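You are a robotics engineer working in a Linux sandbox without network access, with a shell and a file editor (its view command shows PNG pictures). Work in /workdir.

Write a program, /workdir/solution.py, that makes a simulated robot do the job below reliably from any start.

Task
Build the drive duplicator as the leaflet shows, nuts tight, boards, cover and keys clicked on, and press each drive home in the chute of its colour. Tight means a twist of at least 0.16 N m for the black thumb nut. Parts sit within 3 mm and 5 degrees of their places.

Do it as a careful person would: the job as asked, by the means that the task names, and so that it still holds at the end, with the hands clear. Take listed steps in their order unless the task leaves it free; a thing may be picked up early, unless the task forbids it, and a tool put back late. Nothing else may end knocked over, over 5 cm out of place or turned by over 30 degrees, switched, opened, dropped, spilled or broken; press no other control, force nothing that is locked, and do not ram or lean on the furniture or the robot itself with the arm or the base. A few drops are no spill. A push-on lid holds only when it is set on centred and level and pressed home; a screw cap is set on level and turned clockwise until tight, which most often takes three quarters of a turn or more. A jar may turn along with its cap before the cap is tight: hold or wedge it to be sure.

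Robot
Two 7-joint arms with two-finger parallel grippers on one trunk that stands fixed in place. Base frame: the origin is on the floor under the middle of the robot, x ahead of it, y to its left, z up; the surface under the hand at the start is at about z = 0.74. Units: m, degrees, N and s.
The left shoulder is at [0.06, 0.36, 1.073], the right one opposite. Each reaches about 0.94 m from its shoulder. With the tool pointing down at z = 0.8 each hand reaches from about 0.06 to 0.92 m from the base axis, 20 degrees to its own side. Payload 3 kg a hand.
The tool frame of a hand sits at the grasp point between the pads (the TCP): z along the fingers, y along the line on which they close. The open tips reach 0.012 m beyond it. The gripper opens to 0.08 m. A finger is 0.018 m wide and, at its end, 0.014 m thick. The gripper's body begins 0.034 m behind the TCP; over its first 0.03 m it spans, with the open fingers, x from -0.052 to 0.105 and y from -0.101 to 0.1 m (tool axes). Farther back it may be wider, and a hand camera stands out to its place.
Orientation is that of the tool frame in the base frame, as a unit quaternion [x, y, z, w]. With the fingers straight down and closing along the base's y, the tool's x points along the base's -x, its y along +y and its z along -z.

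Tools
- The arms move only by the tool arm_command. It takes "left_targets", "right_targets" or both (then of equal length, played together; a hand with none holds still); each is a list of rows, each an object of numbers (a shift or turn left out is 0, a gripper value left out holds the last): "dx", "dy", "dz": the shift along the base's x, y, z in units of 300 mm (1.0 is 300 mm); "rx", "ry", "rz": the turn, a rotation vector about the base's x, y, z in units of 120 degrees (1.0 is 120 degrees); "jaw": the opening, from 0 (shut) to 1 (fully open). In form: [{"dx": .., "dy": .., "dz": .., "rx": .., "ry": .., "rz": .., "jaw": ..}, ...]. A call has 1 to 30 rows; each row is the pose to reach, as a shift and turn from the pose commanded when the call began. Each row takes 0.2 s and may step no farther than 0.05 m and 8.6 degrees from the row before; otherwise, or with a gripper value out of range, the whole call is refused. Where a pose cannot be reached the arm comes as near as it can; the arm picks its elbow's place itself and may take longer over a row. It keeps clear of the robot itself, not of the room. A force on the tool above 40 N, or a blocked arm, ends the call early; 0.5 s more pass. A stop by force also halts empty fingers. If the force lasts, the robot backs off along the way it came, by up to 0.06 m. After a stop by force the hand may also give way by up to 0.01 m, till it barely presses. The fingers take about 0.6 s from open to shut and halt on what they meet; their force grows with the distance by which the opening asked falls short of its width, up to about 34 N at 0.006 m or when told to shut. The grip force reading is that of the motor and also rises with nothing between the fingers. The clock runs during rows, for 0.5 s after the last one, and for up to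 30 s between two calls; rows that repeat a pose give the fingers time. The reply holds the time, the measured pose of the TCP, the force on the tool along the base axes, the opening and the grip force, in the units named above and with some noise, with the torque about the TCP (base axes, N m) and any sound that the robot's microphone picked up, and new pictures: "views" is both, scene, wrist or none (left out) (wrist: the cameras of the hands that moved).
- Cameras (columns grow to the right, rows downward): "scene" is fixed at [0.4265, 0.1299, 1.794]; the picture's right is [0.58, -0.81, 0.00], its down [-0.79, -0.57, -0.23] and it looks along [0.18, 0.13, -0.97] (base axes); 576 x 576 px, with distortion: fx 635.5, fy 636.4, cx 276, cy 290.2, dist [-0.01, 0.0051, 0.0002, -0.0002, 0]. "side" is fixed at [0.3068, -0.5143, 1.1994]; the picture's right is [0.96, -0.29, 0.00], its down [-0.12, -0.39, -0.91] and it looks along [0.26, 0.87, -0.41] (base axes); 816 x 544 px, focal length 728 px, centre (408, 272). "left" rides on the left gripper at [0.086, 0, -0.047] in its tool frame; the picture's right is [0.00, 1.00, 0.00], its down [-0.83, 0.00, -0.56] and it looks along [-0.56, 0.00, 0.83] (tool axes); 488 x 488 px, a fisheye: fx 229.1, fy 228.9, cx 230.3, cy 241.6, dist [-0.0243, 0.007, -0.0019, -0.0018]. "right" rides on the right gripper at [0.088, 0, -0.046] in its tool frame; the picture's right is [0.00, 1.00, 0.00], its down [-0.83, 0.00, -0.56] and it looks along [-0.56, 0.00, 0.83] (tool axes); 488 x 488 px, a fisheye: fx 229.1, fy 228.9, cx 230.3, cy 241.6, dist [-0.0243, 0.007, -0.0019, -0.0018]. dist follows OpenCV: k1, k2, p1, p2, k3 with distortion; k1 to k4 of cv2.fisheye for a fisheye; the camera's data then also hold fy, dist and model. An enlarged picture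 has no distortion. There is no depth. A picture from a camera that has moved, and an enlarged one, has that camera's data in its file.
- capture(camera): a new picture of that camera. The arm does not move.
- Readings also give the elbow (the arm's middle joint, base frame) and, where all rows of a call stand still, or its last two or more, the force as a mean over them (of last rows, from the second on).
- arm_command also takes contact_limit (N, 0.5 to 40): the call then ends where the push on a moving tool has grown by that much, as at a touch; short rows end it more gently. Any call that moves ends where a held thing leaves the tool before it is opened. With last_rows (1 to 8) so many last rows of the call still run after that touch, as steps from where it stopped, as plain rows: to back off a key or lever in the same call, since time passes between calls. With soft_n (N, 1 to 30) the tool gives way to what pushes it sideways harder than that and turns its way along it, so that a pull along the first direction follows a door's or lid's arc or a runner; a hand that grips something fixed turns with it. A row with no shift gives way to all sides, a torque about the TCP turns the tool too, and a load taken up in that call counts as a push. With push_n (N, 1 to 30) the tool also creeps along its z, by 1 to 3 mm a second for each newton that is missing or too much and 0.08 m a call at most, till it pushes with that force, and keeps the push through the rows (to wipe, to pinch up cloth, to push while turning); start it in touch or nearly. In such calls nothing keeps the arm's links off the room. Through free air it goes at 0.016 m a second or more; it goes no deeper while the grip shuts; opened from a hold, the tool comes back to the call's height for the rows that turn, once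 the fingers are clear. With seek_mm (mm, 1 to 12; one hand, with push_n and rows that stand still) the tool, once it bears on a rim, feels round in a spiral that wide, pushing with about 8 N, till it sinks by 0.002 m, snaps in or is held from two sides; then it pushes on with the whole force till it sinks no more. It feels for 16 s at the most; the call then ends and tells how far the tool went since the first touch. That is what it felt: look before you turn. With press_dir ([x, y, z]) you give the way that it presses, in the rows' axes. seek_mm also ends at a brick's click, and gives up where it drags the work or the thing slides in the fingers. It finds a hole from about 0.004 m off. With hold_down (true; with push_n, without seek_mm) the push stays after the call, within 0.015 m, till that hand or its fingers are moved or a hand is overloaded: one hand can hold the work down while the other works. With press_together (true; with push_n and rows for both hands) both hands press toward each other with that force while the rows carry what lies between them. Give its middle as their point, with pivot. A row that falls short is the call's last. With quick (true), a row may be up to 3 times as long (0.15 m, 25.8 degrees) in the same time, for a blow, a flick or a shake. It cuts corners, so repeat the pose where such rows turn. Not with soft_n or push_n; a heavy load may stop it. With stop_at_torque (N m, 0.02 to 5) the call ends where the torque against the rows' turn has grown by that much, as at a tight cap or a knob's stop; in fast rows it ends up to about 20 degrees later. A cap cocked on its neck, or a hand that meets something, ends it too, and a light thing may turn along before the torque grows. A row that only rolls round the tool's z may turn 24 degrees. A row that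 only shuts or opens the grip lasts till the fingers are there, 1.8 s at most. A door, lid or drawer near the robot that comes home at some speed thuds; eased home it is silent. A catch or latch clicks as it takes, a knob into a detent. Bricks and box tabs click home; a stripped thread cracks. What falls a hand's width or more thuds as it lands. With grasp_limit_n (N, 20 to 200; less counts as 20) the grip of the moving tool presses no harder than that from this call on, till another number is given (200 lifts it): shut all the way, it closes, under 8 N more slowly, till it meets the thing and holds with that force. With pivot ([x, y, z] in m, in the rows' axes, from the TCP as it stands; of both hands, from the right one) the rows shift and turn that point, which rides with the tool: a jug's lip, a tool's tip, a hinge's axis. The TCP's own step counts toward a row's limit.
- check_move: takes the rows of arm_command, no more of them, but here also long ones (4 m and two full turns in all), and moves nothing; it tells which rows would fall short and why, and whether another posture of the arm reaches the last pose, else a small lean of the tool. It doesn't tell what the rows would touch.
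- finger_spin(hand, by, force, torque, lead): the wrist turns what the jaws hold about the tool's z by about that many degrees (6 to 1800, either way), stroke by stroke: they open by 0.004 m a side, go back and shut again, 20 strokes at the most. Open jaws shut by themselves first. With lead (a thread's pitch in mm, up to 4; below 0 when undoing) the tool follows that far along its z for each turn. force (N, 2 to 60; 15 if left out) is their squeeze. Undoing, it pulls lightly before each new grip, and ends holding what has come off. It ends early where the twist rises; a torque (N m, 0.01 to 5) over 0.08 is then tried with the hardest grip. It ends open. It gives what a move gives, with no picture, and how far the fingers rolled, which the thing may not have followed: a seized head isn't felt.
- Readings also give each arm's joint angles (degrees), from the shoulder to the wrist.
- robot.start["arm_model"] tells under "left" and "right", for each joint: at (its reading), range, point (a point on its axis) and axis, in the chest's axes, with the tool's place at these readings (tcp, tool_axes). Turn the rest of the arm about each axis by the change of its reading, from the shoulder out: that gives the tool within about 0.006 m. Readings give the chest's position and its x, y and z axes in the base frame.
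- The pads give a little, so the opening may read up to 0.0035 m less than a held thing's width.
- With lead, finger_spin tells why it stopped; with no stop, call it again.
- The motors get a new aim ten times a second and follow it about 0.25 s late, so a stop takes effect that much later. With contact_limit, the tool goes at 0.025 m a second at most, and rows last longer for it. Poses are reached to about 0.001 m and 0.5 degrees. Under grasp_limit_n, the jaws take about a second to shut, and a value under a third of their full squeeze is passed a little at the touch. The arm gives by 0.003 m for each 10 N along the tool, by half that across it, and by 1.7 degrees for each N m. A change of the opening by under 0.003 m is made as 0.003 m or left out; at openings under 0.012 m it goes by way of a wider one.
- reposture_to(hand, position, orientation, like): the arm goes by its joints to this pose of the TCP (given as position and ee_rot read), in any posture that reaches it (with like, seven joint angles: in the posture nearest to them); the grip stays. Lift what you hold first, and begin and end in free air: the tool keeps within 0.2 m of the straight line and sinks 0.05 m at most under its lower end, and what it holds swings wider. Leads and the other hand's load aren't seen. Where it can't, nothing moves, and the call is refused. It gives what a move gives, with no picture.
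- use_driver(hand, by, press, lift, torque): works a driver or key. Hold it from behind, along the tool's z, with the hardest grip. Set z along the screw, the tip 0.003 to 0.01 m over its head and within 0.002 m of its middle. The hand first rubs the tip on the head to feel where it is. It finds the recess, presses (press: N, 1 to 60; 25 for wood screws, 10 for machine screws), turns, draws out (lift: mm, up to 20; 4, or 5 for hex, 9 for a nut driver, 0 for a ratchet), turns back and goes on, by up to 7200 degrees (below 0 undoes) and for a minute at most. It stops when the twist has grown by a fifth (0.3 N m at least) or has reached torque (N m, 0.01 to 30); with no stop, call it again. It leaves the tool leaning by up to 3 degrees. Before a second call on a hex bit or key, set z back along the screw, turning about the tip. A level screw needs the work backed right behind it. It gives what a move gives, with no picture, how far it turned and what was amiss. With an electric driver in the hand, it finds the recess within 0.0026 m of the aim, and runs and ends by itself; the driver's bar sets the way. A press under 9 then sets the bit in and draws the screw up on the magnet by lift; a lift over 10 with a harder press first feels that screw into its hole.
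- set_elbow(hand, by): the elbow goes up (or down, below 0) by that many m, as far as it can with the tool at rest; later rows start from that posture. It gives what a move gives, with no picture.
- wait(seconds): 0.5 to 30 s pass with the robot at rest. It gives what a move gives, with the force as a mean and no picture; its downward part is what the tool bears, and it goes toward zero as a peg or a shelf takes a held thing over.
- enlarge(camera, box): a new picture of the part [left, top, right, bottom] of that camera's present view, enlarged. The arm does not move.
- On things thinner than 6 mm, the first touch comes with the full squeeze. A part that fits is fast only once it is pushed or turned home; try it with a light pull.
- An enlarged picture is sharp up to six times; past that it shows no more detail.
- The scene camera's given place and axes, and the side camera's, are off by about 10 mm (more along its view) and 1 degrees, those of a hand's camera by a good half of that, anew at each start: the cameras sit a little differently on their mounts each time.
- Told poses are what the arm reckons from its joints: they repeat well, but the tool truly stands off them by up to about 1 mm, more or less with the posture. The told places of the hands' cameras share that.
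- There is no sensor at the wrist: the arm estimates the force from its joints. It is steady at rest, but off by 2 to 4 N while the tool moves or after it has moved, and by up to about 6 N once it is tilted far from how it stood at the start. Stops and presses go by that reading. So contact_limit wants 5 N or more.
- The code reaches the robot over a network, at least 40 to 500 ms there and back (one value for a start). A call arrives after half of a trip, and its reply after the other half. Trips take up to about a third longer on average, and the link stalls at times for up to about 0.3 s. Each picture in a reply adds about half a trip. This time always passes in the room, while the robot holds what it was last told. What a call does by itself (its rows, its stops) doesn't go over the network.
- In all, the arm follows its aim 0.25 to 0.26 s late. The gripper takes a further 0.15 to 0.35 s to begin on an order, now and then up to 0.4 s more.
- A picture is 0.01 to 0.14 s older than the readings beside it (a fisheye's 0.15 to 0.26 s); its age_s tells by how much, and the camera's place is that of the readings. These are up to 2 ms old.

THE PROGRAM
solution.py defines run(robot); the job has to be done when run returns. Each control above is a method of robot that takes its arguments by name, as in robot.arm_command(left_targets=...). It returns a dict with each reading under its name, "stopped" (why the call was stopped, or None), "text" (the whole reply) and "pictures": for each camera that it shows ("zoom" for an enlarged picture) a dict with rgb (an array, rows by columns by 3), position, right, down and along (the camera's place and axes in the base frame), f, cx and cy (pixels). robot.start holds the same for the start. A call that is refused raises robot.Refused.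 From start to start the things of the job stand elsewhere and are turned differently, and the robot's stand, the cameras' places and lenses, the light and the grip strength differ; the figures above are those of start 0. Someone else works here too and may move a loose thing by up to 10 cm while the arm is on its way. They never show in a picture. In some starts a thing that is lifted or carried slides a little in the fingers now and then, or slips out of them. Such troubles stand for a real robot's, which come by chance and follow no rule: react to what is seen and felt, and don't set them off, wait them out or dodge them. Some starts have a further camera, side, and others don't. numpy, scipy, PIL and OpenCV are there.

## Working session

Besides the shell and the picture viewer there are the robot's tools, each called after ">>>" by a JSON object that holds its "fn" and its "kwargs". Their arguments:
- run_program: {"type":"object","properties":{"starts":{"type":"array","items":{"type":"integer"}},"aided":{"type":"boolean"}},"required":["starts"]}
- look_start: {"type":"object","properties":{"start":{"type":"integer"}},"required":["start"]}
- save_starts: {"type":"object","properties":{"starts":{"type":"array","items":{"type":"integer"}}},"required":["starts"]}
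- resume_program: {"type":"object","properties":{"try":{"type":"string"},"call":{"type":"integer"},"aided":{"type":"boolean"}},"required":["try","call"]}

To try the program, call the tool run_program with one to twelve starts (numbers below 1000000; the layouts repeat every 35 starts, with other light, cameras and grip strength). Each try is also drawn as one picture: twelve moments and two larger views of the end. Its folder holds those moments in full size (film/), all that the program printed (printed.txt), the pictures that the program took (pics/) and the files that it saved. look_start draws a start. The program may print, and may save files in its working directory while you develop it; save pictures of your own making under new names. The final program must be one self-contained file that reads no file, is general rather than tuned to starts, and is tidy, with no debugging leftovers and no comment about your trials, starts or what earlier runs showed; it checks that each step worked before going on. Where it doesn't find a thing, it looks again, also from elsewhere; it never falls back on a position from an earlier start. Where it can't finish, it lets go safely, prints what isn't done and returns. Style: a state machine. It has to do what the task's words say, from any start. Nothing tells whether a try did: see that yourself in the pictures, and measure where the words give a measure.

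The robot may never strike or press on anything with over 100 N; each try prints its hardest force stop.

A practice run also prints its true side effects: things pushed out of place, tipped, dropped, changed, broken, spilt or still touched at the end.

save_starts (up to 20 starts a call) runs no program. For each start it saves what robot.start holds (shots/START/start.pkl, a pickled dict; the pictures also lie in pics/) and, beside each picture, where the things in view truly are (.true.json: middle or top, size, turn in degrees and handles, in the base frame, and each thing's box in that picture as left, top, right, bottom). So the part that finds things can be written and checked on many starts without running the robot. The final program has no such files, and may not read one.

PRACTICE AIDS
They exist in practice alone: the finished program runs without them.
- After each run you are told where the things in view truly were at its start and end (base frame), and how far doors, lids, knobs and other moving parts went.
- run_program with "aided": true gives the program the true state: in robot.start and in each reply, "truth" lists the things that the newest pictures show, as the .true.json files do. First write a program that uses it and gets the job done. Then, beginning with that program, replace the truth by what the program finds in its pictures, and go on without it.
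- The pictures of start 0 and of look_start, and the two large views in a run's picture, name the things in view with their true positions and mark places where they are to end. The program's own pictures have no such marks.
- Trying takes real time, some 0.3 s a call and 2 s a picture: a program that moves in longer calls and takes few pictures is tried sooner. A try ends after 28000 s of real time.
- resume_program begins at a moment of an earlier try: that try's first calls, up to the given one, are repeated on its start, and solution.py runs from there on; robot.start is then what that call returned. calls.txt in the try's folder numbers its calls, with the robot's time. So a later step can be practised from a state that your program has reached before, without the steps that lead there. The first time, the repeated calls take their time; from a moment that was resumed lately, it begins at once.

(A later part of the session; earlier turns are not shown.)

```bash
cd /workdir && cat src/c_parts.py src/f_plan.py
```

```text
# ---------------------------------------------------------------- the parts of the kit (mm, from the middle of the foot)

ROWS = {"A": 49, "B": 5}
LETTERS = {"A": ([(-4.7, -4.4), (-1.25, 4.7)], [(1.25, 4.7), (4.7, -4.4)], [(-1.7, -2.5), (1.7, -2.5)]),
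           "B": ([(-4.45, -4.6), (-4.45, 4.6)], [(-3.8, 5.25), (1.2, 5.25), (3.4, 4.4), (4.1, 2.5)],
                 [(-3.8, -5.25), (1.3, -5.25), (3.6, -4.5), (4.7, -2.4)])}
STUDS = ((-88, 27), (88, 27))
STEMS = (2, 26, 50)
PLATE = 10
PANEL = -47


def base_shape():
    s = Shape(3.0)
    s.solids += [Solid(rectangle(-103, 103, -74, 74), 3, 7.5), Solid(rectangle(-101, 101, -72, 72), 2, PLATE)]
    s.rim(rectangle(-104, 104, -75, 75), PLATE, trim=4, radius=3.7, weight=0.5)
    s.rim(rectangle(-104, 104, -75, 75), 2, face=-1, trim=4, radius=3.7, weight=0.2)
    s.pitch = 0.8
    for row, strokes in LETTERS.items():
        for stroke in strokes:
            for (x0, y0), (x1, y1) in zip(stroke, stroke[1:]):
                s.edge((x0, y0 + ROWS[row], PLATE), (x1, y1 + ROWS[row], PLATE), UP, UP, weight=2)
    for x, y in [(x, y) for y in ROWS.values() for x in (-66, -35, 28, 66)] + [(-48, -47), (36, -55)]:
        s.cylinder(x, y, 3, PLATE, 13, top=0.3, foot=1)
        s.cylinder(x, y, 2, 13, 15, sides=0)
    for x, y in STUDS:
        s.cylinder(x, y, 2.95, PLATE, 37.5, top=0, foot=1)
        s.ring(x, y, 2.95, 38.7, radius=1.5)
    return s.done()


def board_shape(length, width, top):
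    s = Shape()
    s.box(-length, length, -width, width, top - 1.6, top, sides=0)
    s.box(0.2 - length, length - 0.2, 0.1 - width, width - 0.1, 0, top - 1.6, top=0, foot=0.5, corner=1.5)
    return s


def connector_shape():
    s = board_shape(45, 13, 7.6)
    s.box(-42, 1.2, 7.45, 11.6, 7.6, 14.3, foot=0.5)
    return s.done()


def switch_shape():
    s = board_shape(60, 16, 7.8)
    s.box(-52, -16, -4.9, 4.9, 7.8, 14, foot=0.5)
    for x in STEMS:
        s.box(x - 6, x + 6, -6, 6, 7.8, 11.3, sides=0)
        s.box(x - 2.3, x + 2.3, -2.3, 2.3, 11.3, 21.9, foot=0.5)
    return s.done()


def chute_shape():
    s = Shape(1.5)
    for side in (-1, 1):
        s.solids += [Solid(rectangle(-55.2, 55.2, *sorted(side * np.array([14.5, 17.5]))), 0, 51.8),
                     Solid(rectangle(*sorted(side * np.array([52.2, 55.2])), -17.5, 17.5), 0, 51.8)]
        s.box(*sorted(side * np.array([54, 98])), -12, 12, 0, 5.8, foot=0.5)
        s.ring(side * 66, 0, 3.25, 5.8, wall=-1)
    outline = rectangle(-55.2, 55.2, -17.5, 17.5)
    s.rim(outline, 51.8)
    s.rim(outline, 0, face=-1, weight=0.5)
    s.uprights(outline, 0, 51.8)
    s.rim(rectangle(-51.3, 51.3, -13.55, 13.55), 49.7, wall=-1)
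    return s.done()


def clamp_shape():
    s = Shape(0.7)
    s.box(-10, 10, -32, 32, 5.3, 15, foot=1, corner=2.2)
    s.box(-9.6, 9.6, -9.3, 9.3, 0, 5.3, top=0, foot=0.5)
    s.ring(0, 0, 3.35, 0, face=-1, wall=-1)
    s.ring(0, 0, 3.35, 15, wall=-1)
    return s.done()


def nut_shape():
    s = Shape(0.6)
    s.cylinder(0, 0, 11.7, 0, 10.5, top=0, sides=0.5, foot=0.5)
    s.cylinder(0, 0, 11, 10.5, 11.5, sides=0)
    s.ring(0, 0, 3.35, 11.5, wall=-1)
    return s.done()


def display_shape():
    s = Shape(0.7)
    s.box(-20.85, 20.85, -8.95, 8.95, 6.2, 17, foot=1)
    s.box(-15, 15, -1.8, 1.8, 0, 6.2, top=0, foot=1)
    s.rim(rectangle(-18.1, 18.1, -6.55, 6.55), 17)
    return s.done()


def cover_shape():
    s = Shape()
    s.box(-63.5, 63.5, -19.5, 19.5, 0, 16.1, foot=0.5, corner=2.2)
    s.rim(rectangle(-56, -12, -10, 10), 16.1, wall=-1)
    for x in STEMS:
        s.rim(rectangle(x - 3.6, x + 3.6, -3.6, 3.6), 16.1, wall=-1)
    return s.done()


def key_shape():
    s = Shape(0.5)
    s.cylinder(0, 0, 7.5, 0, 9.7, top=0, foot=1)
    s.solids.append(Solid(circle(0, 0, 6.5, 12), 9.7, 10.9))
    s.ring(0, 0, 7.5, 10.9, radius=1.2)
    s.ring(0, 0, 4.1, 0, face=-1, wall=-1, weight=2)
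    return s.done()


def drive_shape():
    s = Shape(1.5)
    s.solids += [Solid(rectangle(-50.8, 50.8, -11, 13), 0, 144), Solid(rectangle(-46, 46, -13, 0), 0, 141),
                 Solid(rectangle(-44, 44, -10, 10), 144, 147)]
    s.rim(rectangle(-40.2, 40.2, -9.3, 9.3), 147)
    s.edge((-45, -11, 144.2), (45, -11, 144.2), UP, (0, -1, 0), weight=0.3)
    for x in (-50.8, 50.8):
        out = (np.sign(x), 0, 0)
        s.edge((40.2 * out[0], -8.5, 147), (40.2 * out[0], 8.5, 147), UP, out, weight=2)
        s.edge((x, 13, 1), (x, 13, 143), out, (0, 1, 0), weight=0.3)
        s.edge((x, -10.5, 1), (x, -10.5, 141), out, out, weight=0.15)
        s.edge((x, -9, 143.8), (x, 12, 143.8), UP, out, weight=0.5)
        s.edge((x, -9, 0), (x, 12, 0), -UP, out, weight=1.5)
        for hole in (circle(6.7, z, 1.6, 8) for z in (28.5, 70.1, 130.1)):
            for p, q in zip(hole, np.roll(hole, -1, 0)):
                s.edge((x, *p), (x, *q), out, out, weight=2.5)
    return s.done()


class Grip:
    """A way to hold a part: the tool's pose T in the part's frame and the width between the pads.

    The tips are at (x, y, z) in mm. They close along the part's y, or along its x for a yaw of 90. Where reach or room
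    is short, the hand meets the part askew, at the pose `first`. The part then lines up with the pads more or less."""

    def __init__(self, x, y, z, yaw, pitch, width, cost, roll, skew):
        R, slant = tool_down(yaw, pitch), math.radians(math.hypot(roll, skew))
        self.T = pose(np.array([x, y, z + 8 * abs(math.sin(math.radians(pitch)))]) * MM - 12 * MM * R[:, 2], R)
        self.first = pose(apply(self.T, 4 * MM * UP), rot_z(skew) @ R @ rot_x(roll)) @ place(z=-4)
        self.width, self.askew = width * MM, slant > 0
        self.widest = (width + 18 * math.sin(slant)) / math.cos(slant) * MM
        self.opening = min(OPEN, self.widest + 10 * MM)
        tips = [(u * 9 * MM, v * (self.opening / 2 + 13 * MM), 12 * MM) for u in (-1, 1) for v in (-1, 1)]
        self.first[2, 3] += max(0.0, 0.5 * MM - apply(self.first, tips)[:, 2].min())
        self.tips = apply(self.first, tips)
        self.cost = cost + (pitch / 25) ** 2 + (6 + abs(roll) + abs(skew) / 4) * self.askew


def grips(spots, yaw, width, cost=0.0, pitches=(0, -12, 12, -18, -24, 24, -36), both_ways=True, slants=((0, 0),)):
    return [Grip(x, y, z, yaw + flip, pitch, width, cost + extra, *slant) for x, y, z, extra in spots
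            for flip in ((0, 180) if both_ways else (0,)) for pitch in pitches for slant in slants]


def askew(spots, yaw, width, rolls, skews=(), pitches=(0, -12, 12, -24, 24, -36), both_ways=False):
    rolls, skews = ([0] + [sign * angle for angle in angles for sign in (-1, 1)] for angles in (rolls, skews))
    return grips(spots, yaw, width, 0, pitches, both_ways, [(roll, skew) for roll in rolls for skew in skews][1:])


class Paint:
    """A patch of one colour on top of a part. Colours are tones less those of the base."""

    def __init__(self, colour, x, y, z):
        light = np.exp(np.linalg.solve(TONES, colour))
        self.colours = np.log(light + GLARES[:, None]) @ TONES.T
        self.leeway = (0.4 + 0.6 * math.hypot(*colour[1:]), 0.1, 0.09) + np.abs(self.colours) * (0, 0.2, 0.25)
        spans = [np.linspace(*span, 5) if np.ndim(span) else [span] for span in (x, y, z)]
        self.points = np.stack(np.meshgrid(*spans), -1).reshape(-1, 3) * MM

    def moved(self, T):
        other = copy.copy(self)
        other.points = apply(T, self.points)
        return other

    def agreement(self, tones):
        """How well these tones agree with the paint under more or less glare, from 0 to 1."""
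        misses = np.sum(((tones[:, None] - self.colours) / self.leeway) ** 2, -1)
        return np.mean(np.max(np.exp(-0.5 * misses - 0.7 * GLARES), 1))


GLARES = np.array([0, 0.12, 0.3, 0.6])
GREY, WHITE, BLACK = (-0.05, 0, 0), (0.2, 0.02, 0.03), (-1.15, -0.03, 0)
GREEN, TEAL, ORANGE = (-0.65, -0.42, 0), (-0.55, -0.5, -0.16), (-0.4, 0.31, 0.47)
RED, YELLOW = (-0.67, 0.58, 0.3), (-0.17, 0.1, 0.55)
BLUE, SCREEN = (-0.7, -0.28, -0.35), (-0.17, -0.05, 0.09)


class Kind:
    """A kind of part. top is the height of its clearest rims; turns lists the turns that leave it the same.

    A part that clicks on has presses: ways to set the fingertips on its middle."""

    def __init__(self, name, shape, top, paints, turns=(0,), holds=(), presses=()):
        self.name, self.shape, self.top, self.paints = name, shape, top * MM, paints
        self.turns, self.grips, self.presses, self.round = turns, holds, presses, len(turns) > 2
        self.part, self.righted = self, np.eye(4)


def resting(shape, R, core):
    """The pose in which a shape that is turned by R touches the table, with the point core over the origin."""
    corners = np.vstack([solid.corners for solid in shape.solids]) @ R.T
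    return pose(-np.r_[(R @ core)[:2], corners[:, 2].min()], R)


class Lie(Kind):
    """A way in which a small part can lie after a fall: turned by yaw, then tilted about y.

    The fingers close along y, round the point `core` mm up the part's axis, and tilt it back by `back` degrees.
    From there it drops onto its next face. Grips from the side only serve to take it to where there is room."""

    def __init__(self, part, yaw, tilt, back, core, width, paints):
        T, after = (resting(part.shape, rot_y(angle) @ rot_z(yaw), core * MM * UP) for angle in (tilt, tilt - back))
        shape, holds = Shape(), []
        shape.add(part.shape, T)
        shape.done().skin = apply(T, np.vstack([part.shape.skin, part.shape.point]))
        middles = np.array([apply(at, core * MM * UP) for at in (T, after)]) / MM
        for flip, later in ((0, back), (180, -back)):
            for pitch in range(-51, 34, 3):
                slants = np.radians([pitch, np.clip(pitch + later, -51, 51)])
                depth = min(5, *(middles[:, 2] - 1 - 9 * np.abs(np.sin(slants))) / np.cos(slants))
                tips = middles[0] + depth * tool_down(flip, pitch)[:, 2] - 8 * abs(math.sin(slants[0])) * UP
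                holds += [Grip(*tips, flip, pitch, width, 5 - depth, 0, 0)] * int(depth > -1)
        across, side = np.ptp(shape.corners[:, 0]) / MM, [(shape.middle[0] / MM, 0, 2, 0)]
        holds += grips(side, 90, across, 3) + askew(side, 90, across, [8], (20, 35), both_ways=True)
        super().__init__(part.name, shape, shape.middle[2] / MM, [paint.moved(T) for paint in paints],
                         part.turns if tilt == 180 else (0,), holds)
        self.part, self.righted = part, after @ inv(T)


def presses(x, y, z, yaws, opening=0):
    return [grip for yaw in yaws for grip in grips([(x, y, z, 0)], yaw, opening, pitches=(0, -10, 10, -20, 20))]


HALF, ROUND = (0, 180), tuple(range(0, 360, 15))
CHUTE_GRIPS = (grips([(x, 0, 36, abs(x) / 15) for x in (0, -25, 25)], 0, 35, both_ways=False)
               + grips([(x, y, 38, abs(x) / 15) for x in (0, -25, 25) for y in (-15.5, 15.5)], 0, 4, 0.5,
                       both_ways=False)
               + grips([(x, 0, 36, 0) for x in (-53.2, 53.2)], 90, 4, 2.0, (0, -8, 8, -16, 16), False)
               + grips([(x, 0, 39, 0) for x in (-53.2, 53.2)], 90, 4, 2.0, (-24, 24, -30, 30), False)
               + askew([(0, 0, 36, 0)], 0, 35, (8, 16, 24)))
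KEY_GRIPS = grips([(0, 0, 2, 0)], 0, 15, both_ways=False) + askew([(0, 0, 2, 0)], 0, 15, [8])
DRIVE_GRIPS = (grips([(0, 0, 126, 0), (0, 0, 132, 2), (-25, 0, 126, 5), (25, 0, 126, 5)], 0, 26, pitches=range(-60, 61, 10))
               + askew([(0, 0, 126, 0)], 0, 26, (5, 10, 15, 20, 25), (), range(-45, 46, 15), True))

BASE = Kind("base", base_shape(), 7, [Paint(GREY, (x - 10, x + 10), (-68, -62), PLATE) for x in (-80, 0, 80)])
CONNECTOR = Kind("connector board", connector_shape(), 7.6,
                 [Paint(GREEN, (5, 40), (-11, -8), 7.6), Paint(GREEN, (-40, 40), (-6, 0), 7.6),
                  Paint(BLACK, (-38, -3), (9, 10), 14.3)],
                 holds=grips([(x, 0, 1.5, abs(x) / 10) for x in (0, -18, 18)], 0, 26)
                 + grips([(-20, 9.5, 8.6, 0)], 90, 44, 4.0)
                 + askew([(-8, 9.5, 8.6, 0)], 0, 4.2, [8], (20, 40), both_ways=True), presses=presses(0, -3, 7.6, [90]))
CHUTE, KEY, DRIVE = chute_shape(), key_shape(), drive_shape()
TEAL_CHUTE, ORANGE_CHUTE = (
    Kind(name + " chute", CHUTE, 51, [Paint(colour, (-50, 50), y, 51.3) for y in (-15.6, 15.6)], HALF, CHUTE_GRIPS)
    for name, colour in (("teal", TEAL), ("orange", ORANGE)))
CLAMP = Kind("clamp bar", clamp_shape(), 15, [Paint(GREY, (-6, 6), y, 15) for y in ((-28, -8), (8, 28))], HALF,
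             grips([(0, 0, 6.5, 0)], 90, 20, 1.0, both_ways=False) + grips([(0, 0, 6.5, 0)], 0, 64, both_ways=False)
             + askew([(0, 0, 6.5, 0)], 90, 20, [8], (20, 35, 50)))
NUT = Kind("thumb nut", nut_shape(), 11.5, [Paint(BLACK, (-7, 7), (-7, 7), 11.5)], ROUND,
           grips([(0, 0, 2, 0)], 0, 23.5, pitches=(0, -8, 8, -16, 16, 24, *range(-39, -23, 3)), both_ways=False)
           + askew([(0, 0, 2, 0)], 0, 23.5, [8]))
SWITCH = Kind("switch board", switch_shape(), 7.2,
              [Paint(GREEN, (-55, 55), y, 7.8) for y in (-12, 12)] + [Paint(BLACK, (-48, -20), (-3, 3), 14)],
              holds=grips([(26, 0, 14.8, 0)], 90, 52.6, 2.0) + grips([(14, 0, 14.8, 0)], 90, 28.6, 2.0)
              + grips([(x, 0, 1.5, abs(x) / 8) for x in (0, -25, 25, -50, 50)], 0, 32)
              + askew([(2, 0, 13, 0)], 0, 4.6, (8, 16), (20, 40), both_ways=True),
              presses=presses(-24, 0, 14, [0]))
DISPLAY = Kind("display", display_shape(), 17,
               [Paint(SCREEN, (-14, 14), (-4, 4), 17)] + [Paint(BLUE, (-16, 16), y, 17) for y in (-7.75, 7.75)], HALF,
               grips([(0, 0, 7.5, 0)], 0, 18, both_ways=False) + grips([(0, 0, 7.5, 0)], 90, 41.7, both_ways=False)
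               + askew([(0, 0, 7.5, 0)], 0, 18, [8], (20, 35, 50)) + askew([(0, 0, 7.5, 0)], 90, 41.7, (), (12, 24)),
               presses(0, 0, 17, [0, 90]))
COVER = Kind("cover", cover_shape(), 16.1, [Paint(BLACK, (-58, 58), y, 16.1) for y in (-15, 15)],
             holds=grips([(x, 0, 4, abs(x) / 20) for x in (0, -25, 25)], 0, 39)
             + grips([(x, 0, 2, 0) for x in (-62.5, 62.5)], 0, 39, 3.0, (-36, -30, -24, -18, 18, 24, 30, 36))
             + askew([(0, 0, 4, 0), (-40, 0, 4, 2), (40, 0, 4, 2)], 0, 39, [8], (20, 35), both_ways=True),
             presses=presses(0, 0, 16.1, [0], 12))
KEY_COLOURS = {"white": WHITE, "red": RED, "yellow": YELLOW}
WHITE_KEY, RED_KEY, YELLOW_KEY = KEYS = tuple(
    Kind(name + " key", KEY, 10, [Paint(colour, (-4, 4), (-4, 4), 10.9)], ROUND, KEY_GRIPS, presses(0, 0, 10.9, [0]))
    for name, colour in KEY_COLOURS.items())
TEAL_DRIVE, ORANGE_DRIVE = (
    Kind(name + " drive", DRIVE, 146, [Paint(colour, x, (-6, 6), 147) for x in ((-35, -5), (5, 35))],
         holds=DRIVE_GRIPS, presses=presses(0, 0, 147, [0, 45, 90, 135]))
    for name, colour in (("teal", TEAL), ("orange", ORANGE)))
LIES = [Lie(CLAMP, 0, 90, 66, 10, 64, [Paint(GREY, -10, y, (8, 12)) for y in ((-28, -5), (5, 28))]),
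        Lie(CLAMP, 0, 180, 75, 10, 64, [Paint(GREY, (-6, 6), y, 5.3) for y in ((-28, -14), (14, 28))]),
        Lie(NUT, 0, 90, 54, 5.7, 23.5, [Paint(BLACK, -11.7, (-3, 3), (3, 8))]),
        Lie(DISPLAY, 90, 38, 38, 11.6, 41.7, DISPLAY.paints[:1] + [Paint(BLUE, (-16, 16), 8.95, (9, 15))]),
        Lie(DISPLAY, 90, 90, 60, 11.6, 41.7, [Paint(BLUE, (-16, 16), 8.95, (9, 15))]),
        Lie(DISPLAY, 90, 180, 75, 11.6, 41.7, [Paint(BLUE, (-16, 16), y, 6.2) for y in (-7, 7)])]
for key, colour in zip(KEYS, KEY_COLOURS.values()):
    LIES += [Lie(key, 0, 90, 60, 5.4, 15, [Paint(colour, -7.5, (-2, 2), (3, 8))]),
             Lie(key, 0, 180, 69, 5.4, 15, [Paint(colour, (-2, 2), y, 0) for y in (-5.8, 5.8)])]


class Seat:
    """A place in the duplicator. The part first meets it `entry` mm above it, and slides in freely to `rest` mm."""

    def __init__(self, kind, label, x, y, z, entry, rest):
        self.kind, self.name, self.T = kind, (label + " " + kind.name).strip(), place(x, y, z)
        self.entry, self.rest = entry * MM, rest * MM


LEAFLET = [
    [Seat(CONNECTOR, side, 0, y, PLATE, 5, 1) for side, y in zip(("rear", "front"), ROWS.values())],
    [Seat(TEAL_CHUTE, "", 0, ROWS["A"], PLATE, 15, 0), Seat(ORANGE_CHUTE, "", 0, ROWS["B"], PLATE, 15, 0)],
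    [Seat(CLAMP, side, x, y, PLATE + 0.6, 28.5, 0) for side, (x, y) in zip(HANDS, STUDS)],
    [Seat(NUT, side, x, y, PLATE + 15.6, 13.5, 6.4) for side, (x, y) in zip(HANDS, STUDS)],
    [Seat(SWITCH, "", 0, PANEL, PLATE, 5, 1)],
    [Seat(DISPLAY, "", -34, PANEL, PLATE + 7.8, 6.5, 1.5)],
    [Seat(COVER, "", 0, PANEL, PLATE, 25, 1.5)],
    [Seat(kind, "", x, PANEL, PLATE + 16.5, 6, 1.5) for kind, x in zip((WHITE_KEY, RED_KEY, YELLOW_KEY), STEMS)],
    [Seat(kind, "", 0, y, PLATE + 8.5, 44, 6) for kind, y in zip((TEAL_DRIVE, ORANGE_DRIVE), ROWS.values())],
]
# ---------------------------------------------------------------- what stands where, and how the hand gets past it

HAND_BOXES = MM * np.array([[(-19, -102, -45), (19, 102, -34)], [(-24, -104, -110), (24, 104, -45)],
                            [(-53, -30, -110), (45, 30, -45)], [(45, -20, -95), (108, 20, -48)]])
HAND_CORNERS = np.array([(x, y, z) for box in HAND_BOXES for x in box[:, 0] for y in box[:, 1] for z in box[:, 2]])
FINGER_BONUS = 3 * MM
LEAST_ROOM, AMPLE_ROOM = 3.2 * MM, 14 * MM
RELEASE, SLACK = 3 * MM, 5 * MM


def box_room(points, low, high):
    d = np.maximum(low - points, points - high)
    return np.linalg.norm(np.maximum(d, 0), axis=-1) + np.minimum(d.max(-1), 0)


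def hand_room(points, opening, slack):
    """How far the hand is from these points, given in the tool's frame. The fingers may come nearer than the rest."""
    x, y, z = points.T
    across = np.abs(y) - opening / 2
    thickness = 13.5 * MM + 0.2 * (12 * MM - z)
    d = np.stack([np.abs(x) - 9 * MM, np.maximum(-across, across - thickness),
                  np.maximum(z - 12 * MM, -36 * MM - z)])
    room = np.linalg.norm(np.maximum(d, 0), axis=0) + np.minimum(d.max(0), 0) + FINGER_BONUS
    return min([room.min()] + [box_room(points, *box).min() + slack for box in HAND_BOXES])


class Thing:
    def __init__(self, kind, T):
        self.kind, self.T, self.seat, self.relays, self.perched = kind, T, None, 0, False


class Obstacles:
    """Points that the arm keeps away from, together with the table and the wall on the left.

    With slack, the hand's body and the links may use up the margins that their models have."""

    def __init__(self, points, table, wall, slack=0.0):
        self.points, self.table, self.wall, self.slack = points, table, wall, slack
        self.tall = points[points[:, 2] > table + 0.06]

    def near(self, T, reach):
        close = np.abs(self.points[:, :2] - T[:2, 3]).max(1) < reach
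        return self.points[close & (self.points[:, 2] > T[2, 3] - reach + 0.1)]

    def hand(self, T, opening, load=None):
        """The room round the hand at the pose T, and round its load (a shape and its pose in the tool's frame)."""
        corners = apply(T, HAND_CORNERS)
        room = min(corners[:, 2].min() - self.table, self.wall - corners[:, 1].max() - SLACK + self.slack)
        points = self.near(T, 0.17)
        if len(points):
            room = min(room, hand_room(apply(inv(T), points), opening, self.slack))
        if load:
            shape, at = load[0], T @ load[1]
            corners = apply(at, shape.corners)
            room = min(room, corners[:, 2].min() - self.table, self.wall - corners[:, 1].max())
            points = self.near(at, 0.15)
            if len(points):
                room = min(room, box_room(apply(inv(at), points), shape.low, shape.high).min())
        return room

    def links(self, centres):
        room = np.minimum(centres[:, 2] - self.table, self.wall - centres[:, 1])
        if len(self.tall):
            room = np.minimum(room, cdist(centres, self.tall).min(1) + 4 * self.slack)
        return (room - LINK_RADII).min() - 10 * MM


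def pose_costs(arm, poses, rise):
    """What it costs in reach to go down by rise to each of these poses, and the postures at them."""
    q, low = arm.solve(poses)
    _, high = arm.solve([shifted(T, rise * UP) for T in poses], q)
    ends = np.minimum(low, high)
    return q, np.where(ends > 3, 4 * np.exp(-ends / 8) + (q[:, 4] / 90) ** 2, np.inf)


def room_cost(arm, q, obstacles, opening, rise):
    """What it costs in room to go straight down by rise to the posture q."""
    centres, T = arm.spheres(q)
    room = obstacles.links(centres[0])
    for up in (0, 0.15, 0.4, 0.7, 1):
        room = min(room, obstacles.hand(shifted(T[0], up * rise * UP), opening))
        if room < LEAST_ROOM:
            return np.inf
    return 3 * math.exp((LEAST_ROOM - room) / (2 * MM))


class Approach:
    """How one hand can come down, in each of these grips, on a part that has one of the poses in places.

    The room is worked out only as needed. Tool poses at which something went wrong before cost more."""

    def __init__(self, hand, grips, places, obstacles, rise, picking, mishaps):
        self.hand, self.grips, self.places = hand, grips, places
        self.obstacles, self.rise, self.picking, self.known = obstacles, rise, picking, {}
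        poses = np.array([at @ (grip.first if picking else grip.T) for grip in grips for at in places])
        q, costs = pose_costs(hand.arm, poses, rise)
        if picking:
            costs[[apply(at, grip.tips)[:, 2].min() < min(TABLE, at[2, 3]) - 0.5 * MM
                   for grip in grips for at in places]] = np.inf
        for T in mishaps:
            costs += 3 * (np.linalg.norm((poses - T)[:, :2] * (1, 1, 1, 25), axis=(1, 2)) < 0.5)
        self.postures, self.costs = q.reshape(len(grips), -1, 7), costs.reshape(len(grips), -1)

    def best(self, number):
        """The cost, the part's pose and the posture of the best way to come down in this grip."""
        if number not in self.known:
            grip, best = self.grips[number], (np.inf, None, None)
            opening = grip.opening if self.picking else grip.width + RELEASE
            for i in np.argsort(self.costs[number]):
                cost, q = self.costs[number, i], self.postures[number, i]
                if cost < best[0]:
                    cost += room_cost(self.hand.arm, q, self.obstacles, opening, self.rise)
                    best = min(best, (cost, self.places[i], q), key=lambda way: way[0])
            self.known[number] = best
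        return self.known[number]


class Plan:
    """The cheapest grip in which a hand can both pick a thing up and put it down."""

    def __init__(self, thing, pick, put, bar=np.inf):
        self.thing, self.hand, self.rise, self.cost = thing, pick.hand, put.rise, np.inf
        own = np.array([grip.cost for grip in pick.grips])
        bounds = own + pick.costs.min(1) + put.costs.min(1)
        for i in np.argsort(bounds):
            if bounds[i] < min(bar, self.cost) and pick.best(i)[0] < np.inf:
                cost = own[i] + pick.best(i)[0] + put.best(i)[0]
                if cost < self.cost:
                    self.cost, self.grip = cost, pick.grips[i]
                    (_, self.start, self.first), (_, self.goal, self.last) = pick.best(i), put.best(i)


def cheapest(thing, picks, puts, bar=np.inf):
    """The best of the hands' plans that costs less than bar, or None."""
    best = None
    for pick, put in zip(picks, puts):
        plan = Plan(thing, pick, put, bar)
        if plan.cost < bar:
            best, bar = plan, plan.cost
    return best


def way(arm, q0, q1):
    """Postures that take the tool from q0 to q1 along a straight line, turning about the upright."""
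    share = np.linspace(0, 1, 13)[:, None]
    along = arm.chain(q0 + share * (q1 - q0))[2]
    yaw = np.unwrap([yaw_of(T[:3, :3] @ DOWN) for T in along], period=360)
    A, B = (pose(along[i, :3, 3], rot_z(-yaw[i]) @ along[i, :3, :3]) for i in (0, -1))
    lean = math.degrees(math.acos(min(1.0, -max(A[2, 2], B[2, 2]))))
    n = math.ceil(max(np.linalg.norm(B[:3, 3] - A[:3, 3]) / 0.3, abs(yaw[-1] - yaw[0]) * lean / 3500,
                      np.abs(q1 - q0)[:6].max() / 70, 0.1))
    share = np.arange(1, n + 1) / n
    poses = [blend(A, B, s) for s in share]
    for T, s in zip(poses, share):
        T[:3, :3] = rot_z(yaw[0] + s * (yaw[-1] - yaw[0])) @ T[:3, :3]
    even = q0 + share[:, None] * (q1 - q0)
    q, ends = arm.solve(poses, even)
    good = (ends > 2) & (np.abs(q - even).max(1) < 50)
    good[-1] = False
    return np.where(good[:, None], q, even)


def way_room(arm, postures, obstacles, opening, load):
    steps = [np.linspace(a, b, 2 + int(np.abs(b - a).max() / 5)) for a, b in zip(postures, postures[1:])]
    return min(min(obstacles.links(centres), obstacles.hand(T, opening, load))
               for centres, T in zip(*arm.spheres(np.vstack(steps))))


def raised(arm, q, height):
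    """The posture with the tool at least that high, drawn in toward the shoulder as far as need be."""
    T = arm.chain(q)[2][0]
    if T[2, 3] > height - 15 * MM:
        return q
    inward = unit((arm.shoulder - T[:3, 3]) * [1, 1, 0])
    above, ends = arm.solve([shifted(T, (height - T[2, 3]) * UP + d * inward) for d in np.arange(8) * 0.02], q)
    return above[np.argmax(ends > 3)] if np.any(ends > 3) else q


def detour(arm, q0, q1):
    """A posture halfway from q0 to q1 but farther out, which keeps the elbow from swinging behind the shoulder."""
    T = arm.chain((q0 + q1) / 2)[2][0]
    q, ends = arm.solve(shifted(T, 0.15 * unit((T[:3, 3] - arm.shoulder) * [1, 1, 0])), (q0 + q1) / 2)
    return q[0] if ends[0] > 3 else (q0 + q1) / 2


def route(arm, q0, q1, obstacles, opening, load):
    """The postures by which the tool gets from q0 to q1 as low as is safe, or None."""
    tightest = min(way_room(arm, [q, q], obstacles, opening, load) for q in (q0, q1))
    best, most = None, min(0, tightest) - 3 * MM
    for direct in (True, False):
        for height in (0, 0.09, 0.13, 0.17, 0.21, 0.26, 0.31, 0.36):
            first, last = (raised(arm, q, obstacles.table + height) for q in (q0, q1))
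            stops = [first, last] if direct else [first, detour(arm, first, last), last]
            postures = [q for a, b in zip(stops, stops[1:]) for q in way(arm, a, b)]
            postures = [first] * (first is not q0) + postures + [q1] * (last is not q1)
            room = way_room(arm, [q0] + postures, obstacles, opening, load)
            if room >= min(25 * MM, 0.8 * tightest):
                return postures
            if room > most:
                best, most = postures, room
    return best
```

```bash
cd /workdir && cat src/j_job.py
```

```text
# ---------------------------------------------------------------- the job, state by state

PUSHES = (28.0, 35.0)
ON_TABLE = (6, 6, 1.0, 0.2, 0.2, 6)
MOST_SETBACKS = 10
SWING, TIGHT, FEWEST_STROKES, MOST_STROKES = 68, 0.3, 39, 60


def measure(views, shape, T, screens, reach):
    """The pose of a shape that rests within reach mm of T, and its share of edges found."""
    poses = [T @ place(yaw=yaw) for yaw in np.arange(-(reach // 3), reach // 3 + 1) * 1.5]
    poses = sweep(views, shape, poses, lattice(np.eye(3)[:2], reach, 0.8), screens, 2)
    return best_fit(views, shape, poses, (6, 6, 1.5, 2, 2, 6) if shape is DRIVE else ON_TABLE, screens=screens)


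def along_sight(view, shape, T, wanted, normal=None):
    """The pose T, shifted along the line of sight to where it is nearest to the pose wanted (in the direction normal).

    One camera tells a small part's distance only roughly. If T is far from wanted, it stays as it is."""
    middle = apply(T, shape.middle)
    sight, miss = unit(middle - view.T[:3, 3]), apply(wanted, shape.middle) - middle
    normal, leeway = (sight, 1.5 * MM) if normal is None else (normal, 5 * MM)
    shift = sight * (miss @ normal) / (sight @ normal)
    return shifted(T, shift) if np.linalg.norm(shift) < 5 * MM and np.linalg.norm(miss - shift) < leeway else T


def measure_askew(hand, views):
    """Finds how far a part that was gripped askew has lined up with the pads. Gives its share of edges found."""
    shape, grip, tool = hand.thing.kind.shape, hand.grip, views[0].tool
    holds = [hand.hold] + [inv(blend(grip.first, grip.T, share)) for share in np.linspace(0, 1, 13)]
    poses = sweep(views, shape, [tool @ hold for hold in holds], lattice(tool[:3, :2].T, 4, 0.8))
    T, support = best_fit(views, shape, poses, (2, 2, 2, 2, 2, 2))
    hand.hold = inv(tool) @ T
    return support


def measure_hold(hand, views, screens=()):
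    """Finds how the part sits in the fingers: as before, unless it has slid. Gives its share of edges found."""
    shape, tool = hand.thing.kind.shape, views[0].tool
    pads, own = tool @ place(z=7), place(z=-7) @ hand.hold
    sights = [(view, shape, lambda x, _: pads @ twist(x) @ own) for view in views]
    across, upright = tool[:3, :2].T, [tool[:3, 0], UP]
    fine = np.linspace(-3, 3, 1 + 2 * math.ceil(np.linalg.norm(own[:3, 3]) / 0.02))

    def fits(x, tilts, shifts, spread):
        poses = sweep(views, shape, [pads @ twist(x) @ pose(R=rot_y(tilt)) @ own for tilt in tilts], shifts, screens)
        return [adjust(sights, untwist(inv(pads) @ T @ inv(own)), spread, (1.2, 0.8, 0.5, 0.4), screens) for T in poses]

    def best(found):
        return max(found, key=lambda fitted: fitted[1] - np.abs(fitted[0]) @ (0.01, 0.03, 0.015, 0.01, 0.005, 0.01))

    x, support = best(fits(np.zeros(6), fine, lattice(across, 2.5, 0.5), (2, 1, 0.25, 1, 2, 2)))
    if support < 0.75 or abs(x[0]) > 2 or shape is DRIVE:
        loose = (2, 1, 5, 2, 10, 3)
        found = [(x, support + 0.03)] + fits(np.zeros(6), range(-24, 25, 3), lattice(upright, 7, 0.7), loose)
        for _ in range(2):
            found += fits(best(found)[0], fine, lattice(upright, 3, 0.5), loose)
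        x, support = best(found)
    T = pads @ twist(x) @ own
    hand.hold = inv(tool) @ along_sight(views[0], shape, T, pads @ pose(R=twist(x)[:3, :3]) @ own)
    return support


class Job:
    """The state machine. Each state is a method that gives the next one; a Trouble leads to recover."""

    def __init__(self, robot):
        self.cell = Cell(robot)
        self.plan, self.seat, self.hand, self.thing = None, None, None, None
        self.setbacks, self.trouble, self.attempts, self.faults = 0, None, 0, []

    def run(self):
        state = self.survey
        while state and self.setbacks <= MOST_SETBACKS + 3:
            try:
                state = state()
            except (Trouble, ArithmeticError, LookupError, ValueError, cv2.error) as trouble:
                self.setbacks += 1
                self.trouble = trouble if self.setbacks <= MOST_SETBACKS + 1 else self.trouble
                state = self.recover
        if state:
            self.let_go()
        for fault in self.faults:
            print("Not right:", fault)
        if self.open_seats():
            print("Stopped:", self.trouble)
            print("Not done:", ", ".join(seat.name for step in self.open_seats() for seat in step))

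    # ---- helpers

    def open_seats(self):
        filled = [thing.seat for thing in self.cell.seated()]
        return [step for step in ([seat for seat in step if seat not in filled] for step in LEAFLET) if step]

    def home(self):
        """The pose that the part has when it is right home."""
        seat = self.cell.base.T @ self.seat.T
        return min((seat @ place(yaw=turn) for turn in self.seat.kind.turns),
                   key=lambda T: angle_between(T, self.plan.goal))

    def height(self):
        """How far the part in the hand is above the place to which it should slide freely."""
        return (self.hand.pose @ self.hand.hold - self.home())[2, 3] - self.seat.rest

    def release(self, gap):
        hand = self.hand
        hand.move(max(hand.width, hand.grip.width) + gap, rest=1)
        hand.thing = None
        hand.move(hand.aim @ place(z=-4), step=4 * MM)
        hand.lift(HOVER)

    def look_at_load(self):
        hand = self.hand
        hand.settle()
        if hand.width < hand.grip.width - 2.5 * MM:
            raise Trouble(f"the {self.thing.kind.name} has slipped out of the fingers")
        return hand.look(apply(hand.pose @ hand.hold, self.thing.kind.shape.corners), 10 * MM)

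    def look_at_base(self, assembly):
        near = apply(self.cell.base.T, assembly.point)
        return self.hand.look(near[np.linalg.norm((near - self.home()[:3, 3])[:, :2], axis=1) < 0.11], 5 * MM)

    def find_base(self, views, assembly, screens):
        """Corrects the base's pose from these pictures. Gives whether it was found."""
        base = self.cell.base
        for reach, enough, enough_in_place in ((4, 0.6, 0.6), (15, 0.48, 0.36)):
            T, support = measure(views, assembly, grounded(assembly, base.T), screens, reach)
            self.report("base", T, support)
            if support > (enough_in_place if alike(BASE, T, base.T, 2 * MM, 1) else enough):
                self.cell.move_base(T)
                self.hand.levels.append(T[2, 3])
                return True
        return False

    def mend(self, fault):
        """A part that is not right gets picked up and fitted anew, unless it is fast. Then the fault is only noted."""
        if not (self.hand.clicks or self.thing.kind is NUT or self.thing.kind.shape is DRIVE):
            raise Trouble(fault)
        self.faults.append(fault)
        return self.accept

    # ---- states

    def survey(self):
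        self.cell.survey()
        return self.choose

    def choose(self):
        """Picks the next move from the leaflet's first open step."""
        self.hand, self.thing, self.attempts = None, None, 0
        if not self.open_seats() or self.setbacks > MOST_SETBACKS:
            return self.finish
        seats = self.open_seats()[0]
        self.plan, self.seat = self.cell.plan(seats)
        if not self.plan:
            for thing in self.cell.wanted(seats):
                self.cell.things.remove(thing)
            raise Trouble(f"no way was found to fit the {seats[0].name}")
        self.hand, self.thing = self.plan.hand, self.plan.thing
        return self.sight

    def sight(self):
        """Looks at the part from just above it."""
        plan, hand, thing = self.plan, self.hand, self.thing
        shape, screens = thing.kind.shape, self.cell.screens(thing)
        self.cell.go_over(hand, shifted(plan.start @ plan.grip.first, HOVER * UP), plan.first)
        hand.move(plan.grip.opening, rest=1)
        views = hand.look(apply(thing.T, shape.corners), 12 * MM)
        T, support = measure(views, shape, thing.T if thing.perched else grounded(shape, thing.T), screens, 12)
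        self.report("sight", T, support, likeness(views, thing.kind, T))
        if support < 0.5:
            raise Trouble(f"the {thing.kind.name} is not where it was")
        if shape is not DRIVE:
            level = thing.T[2, 3] if thing.perched else np.median(hand.levels)
            T = along_sight(views[0], shape, T, shifted(T, (level - T[2, 3]) * UP), UP)
        if thing.kind.round:
            T = pose(T[:3, 3], thing.T[:3, :3])
        self.report("level", T)
        plan.start, thing.T = T @ inv(thing.T) @ plan.start, T
        return self.pick

    def pick(self):
        hand, thing, grip = self.hand, self.thing, self.plan.grip
        goal = self.plan.start @ grip.first
        if hand.descend(goal, thing.T[:3, 2]) and hand.pose[2, 3] > goal[2, 3] + 1.5 * MM:
            raise Trouble(f"the fingers met something on their way down to the {thing.kind.name}")
        hand.move(0, rest=1)
        if not max(0.5 * MM, grip.width - 4 * MM) < hand.width < grip.widest + 2 * MM:
            raise Trouble(f"the fingers did not get hold of the {thing.kind.name}")
        hand.thing, hand.grip, hand.hold, thing.perched = thing, grip, inv(grip.T), False
        if hand.lift(HOVER):
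            raise Trouble(f"the {thing.kind.name} did not come up")
        if grip.askew:
            own = measure_askew(hand, self.look_at_load())
            self.report("gauge", hand.pose @ hand.hold, own, untwist(hand.hold @ hand.grip.T))
        return self.carry

    def carry(self):
        plan = self.plan
        self.cell.go_over(self.hand, shifted(plan.goal @ inv(self.hand.hold), plan.rise * UP), plan.last)
        return self.align if self.seat else self.set_down

    def set_down(self):
        """Puts the part on a free spot, from where it can be gripped anew."""
        hand, goal = self.hand, self.plan.goal
        own = measure_hold(hand, self.look_at_load())
        self.report("down", hand.pose @ hand.hold, own, untwist(hand.hold @ hand.grip.T))
        hand.descend(shifted(goal @ inv(hand.hold), -2 * MM * UP))
        self.thing.T, self.thing.relays = goal, self.thing.relays + 1
        self.release(10 * MM)
        if self.thing.kind in LIES:
            raise Trouble(f"the {self.thing.kind.name} had fallen over")
        return self.choose

    def align(self):
        """Brings the part over its seat, seeing both in the same pictures."""
        hand, shape, assembly = self.hand, self.thing.kind.shape, self.cell.assembly()
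        for _ in range(4):
            views = self.look_at_load() + self.look_at_base(assembly)
            own = measure_hold(hand, views, [(assembly, self.cell.base.T, 0)])
            held = views[0].tool @ hand.hold
            found = self.find_base(views, assembly, [(shape, held, MM)])
            self.report("align", held, own, self.support, untwist(hand.hold @ hand.grip.T))
            if own < 0.3:
                raise Trouble(f"the {self.thing.kind.name} does not sit right in the fingers")
            if not found:
                raise Trouble("the base is not where it was")
            over = shifted(self.home(), (self.seat.entry + 5 * MM) * UP)
            if hand.descend(over @ inv(hand.hold)):
                hand.lift(8 * MM)
            elif np.linalg.norm((over - held)[:3, 3] * (1, 1, 0.05)) < 2 * MM and angle_between(over, held) < 2:
                break
        return self.insert

    def insert(self):
        """Lowers the part into its seat. If it comes to bear too high, it is aligned anew, then felt into place."""
        hand, seat = self.hand, self.seat
        hand.clicks, self.attempts = 0, self.attempts + 1
        hand.descend(shifted(self.home() @ inv(hand.hold), (seat.rest - 2 * MM) * UP))
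        hand.settle()
        self.report("touch", hand.pose @ hand.hold, self.height() / MM)
        leeway = 8 * MM if seat.kind.shape is DRIVE else 2.5 * MM
        if self.height() > leeway and seat.kind.shape is not DRIVE and self.attempts > (seat.kind is COVER):
            hand.feel()
            self.report("seek", hand.pose @ hand.hold, self.height() / MM)
        if self.height() < leeway:
            return self.tighten if seat.kind is NUT else self.seat_part
        hand.lift(max(5 * MM, seat.entry - seat.rest + 8 * MM - self.height()))
        if self.attempts > 2:
            raise Trouble(f"the {seat.name} did not go into its place")
        return self.align

    def seat_part(self):
        """Clicks the part on if the fingers hold it near its middle, and lets go."""
        hand, kind = self.hand, self.thing.kind
        if kind.presses and kind.shape is not DRIVE and abs(hand.grip.T[0, 3]) < 0.04:
            hand.push(PUSHES[0])
            self.report("push", hand.pose @ hand.hold, self.height() / MM)
        self.thing.T, self.thing.perched = self.home(), True
        self.release(RELEASE + MM)
        return self.press if kind.presses and not hand.clicks else self.inspect

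    def press(self):
        """Presses on the part's middle with the fingertips until it clicks."""
        thing = self.thing
        ways = self.cell.approaches(thing, shifted(thing.T, self.seat.rest * UP), 20 * MM, grips=thing.kind.presses)
        plan = cheapest(thing, ways, ways)
        if not plan:
            raise Trouble(f"no way was found to press the {self.seat.name} home")
        hand, goal = plan.hand, plan.goal @ plan.grip.T
        self.cell.go_over(hand, shifted(goal, 20 * MM * UP), plan.last)
        self.hand, hand.clicks = hand, 0
        hand.move(plan.grip.width, rest=1)
        for force in PUSHES:
            if not hand.clicks:
                hand.descend(shifted(goal, -8 * MM * UP))
                hand.settle()
                self.report("tips", thing.T, (hand.pose - goal)[2, 3] / MM)
                if hand.pose[2, 3] > goal[2, 3] + 2.5 * MM and thing.kind.shape is not DRIVE:
                    hand.feel()
                hand.push(force)
                self.report("press", thing.T, (hand.pose - goal)[2, 3] / MM)
                hand.move(shifted(goal, 8 * MM * UP))
        hand.lift(HOVER)
        hand.move(OPEN / 2)
        return self.inspect if hand.clicks else self.mend(f"the {self.seat.name} did not click home")

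    def tighten(self):
        """Runs the nut down in strokes that keep the fingers off the chutes, until the twist ends most of them.

        The strokes differ a little, so that the fingers meet the nut's ribs in different ways."""
        hand, tight = self.hand, []
        end, loose = shifted(hand.aim @ place(yaw=SWING / 2), -5 * MM * UP), hand.grip.width + 5 * MM
        hand.move(shifted(end, 5 * MM * UP), loose, turn=10)
        hand.thing, self.thing.T = None, self.home()
        while len(tight) < FEWEST_STROKES or sum(tight[-5:]) < 4:
            if len(tight) == MOST_STROKES:
                self.faults.append(f"the {self.seat.name} did not come tight")
                break
            tight.append(hand.twist(end, SWING - 7 * (len(tight) % 3), loose, TIGHT))
            self.spin(tight, end)
        hand.move(end @ place(yaw=-SWING / 2), turn=17)
        hand.lift(HOVER)
        return self.inspect

    def inspect(self):
        """Sees whether the part sits in its place, if need be from other sides too."""
        cell, thing, hand = self.cell, self.thing, self.hand
        shape, rest = thing.kind.shape, cell.assembly()
        for attempt in range(3):
            hand.settle()
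            views = hand.look(apply(thing.T, shape.corners), 12 * MM) + self.look_at_base(rest)
            self.find_base(views, rest, [(shape, thing.T, MM)])
            T, support = fit(views, shape, self.home(), (3, 3, 3, 2, 2, 3), screens=[(rest, cell.base.T, 0)])
            self.report("inspect", T, support, untwist(inv(self.home()) @ T))
            if support > 0.5 and alike(thing.kind, T, self.home(), 2.8 * MM, 4.5):
                return self.accept
            postures = cell.viewpoints(hand, apply(thing.T, shape.high * UP), 0.2, -15, 0)
            if postures and attempt < 2:
                cell.travel(hand, postures[attempt * len(postures) // 2])
        return self.mend(f"the {self.seat.name} does not sit in its place")

    def accept(self):
        self.thing.T, self.thing.seat, self.setbacks = self.home(), self.seat, 0
        return self.choose

    def recover(self):
        """Gets the hands clear, looks at the table anew, and puts down what is held."""
        cell = self.cell
        if not cell.surveyed:
            return self.survey
        if self.hand:
            cell.mishaps.append(self.hand.pose)
        for hand in cell.hands:
            hand.settle()
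            hand.aim = hand.pose
            if hand.thing and hand.width < hand.grip.width - 2.5 * MM:
                hand.thing = None
            if hand.pose[2, 3] < TABLE + 0.25:
                if not hand.thing and hand.jaw < hand.width - MM:
                    hand.move(hand.width + 6 * MM, rest=1)
                hand.lift(HOVER)
        thing = self.thing
        if thing in cell.loose() and not (thing.perched and cell.examine(thing)):
            cell.things.remove(thing)
        cell.refresh((self.hand.pose if self.hand else cell.base.T)[:2, 3])
        return self.put_aside if self.hand and self.hand.thing else self.choose

    def put_aside(self):
        hand, thing = self.hand, self.thing
        for places in self.cell.free_places(thing):
            way = Approach(hand, [hand.grip], places, self.cell.obstacles(thing), 20 * MM, False, [])
            self.plan, self.seat = cheapest(thing, [way], [way]), None
            if self.plan:
                return self.carry
        raise Trouble(f"no room was found to put the {thing.kind.name} down")

    def let_go(self):
        """The last resort: sets down what is held right where the hand is, and draws the hands up."""
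        for hand in self.cell.hands:
            with contextlib.suppress(Trouble):
                if hand.thing:
                    hand.lift(TABLE - (hand.pose @ hand.hold)[2, 3], contact_limit=TOUCH)
                hand.move(hand.width + 8 * MM, rest=1)
                hand.lift(max(0, TABLE + 0.25 - hand.pose[2, 3]))

    def finish(self):
        for hand in self.cell.hands:
            self.cell.park(hand)

    def report(self, *what):
        pass

    def spin(self, *what):
        pass


def run(robot):
    Job(robot).run()
```

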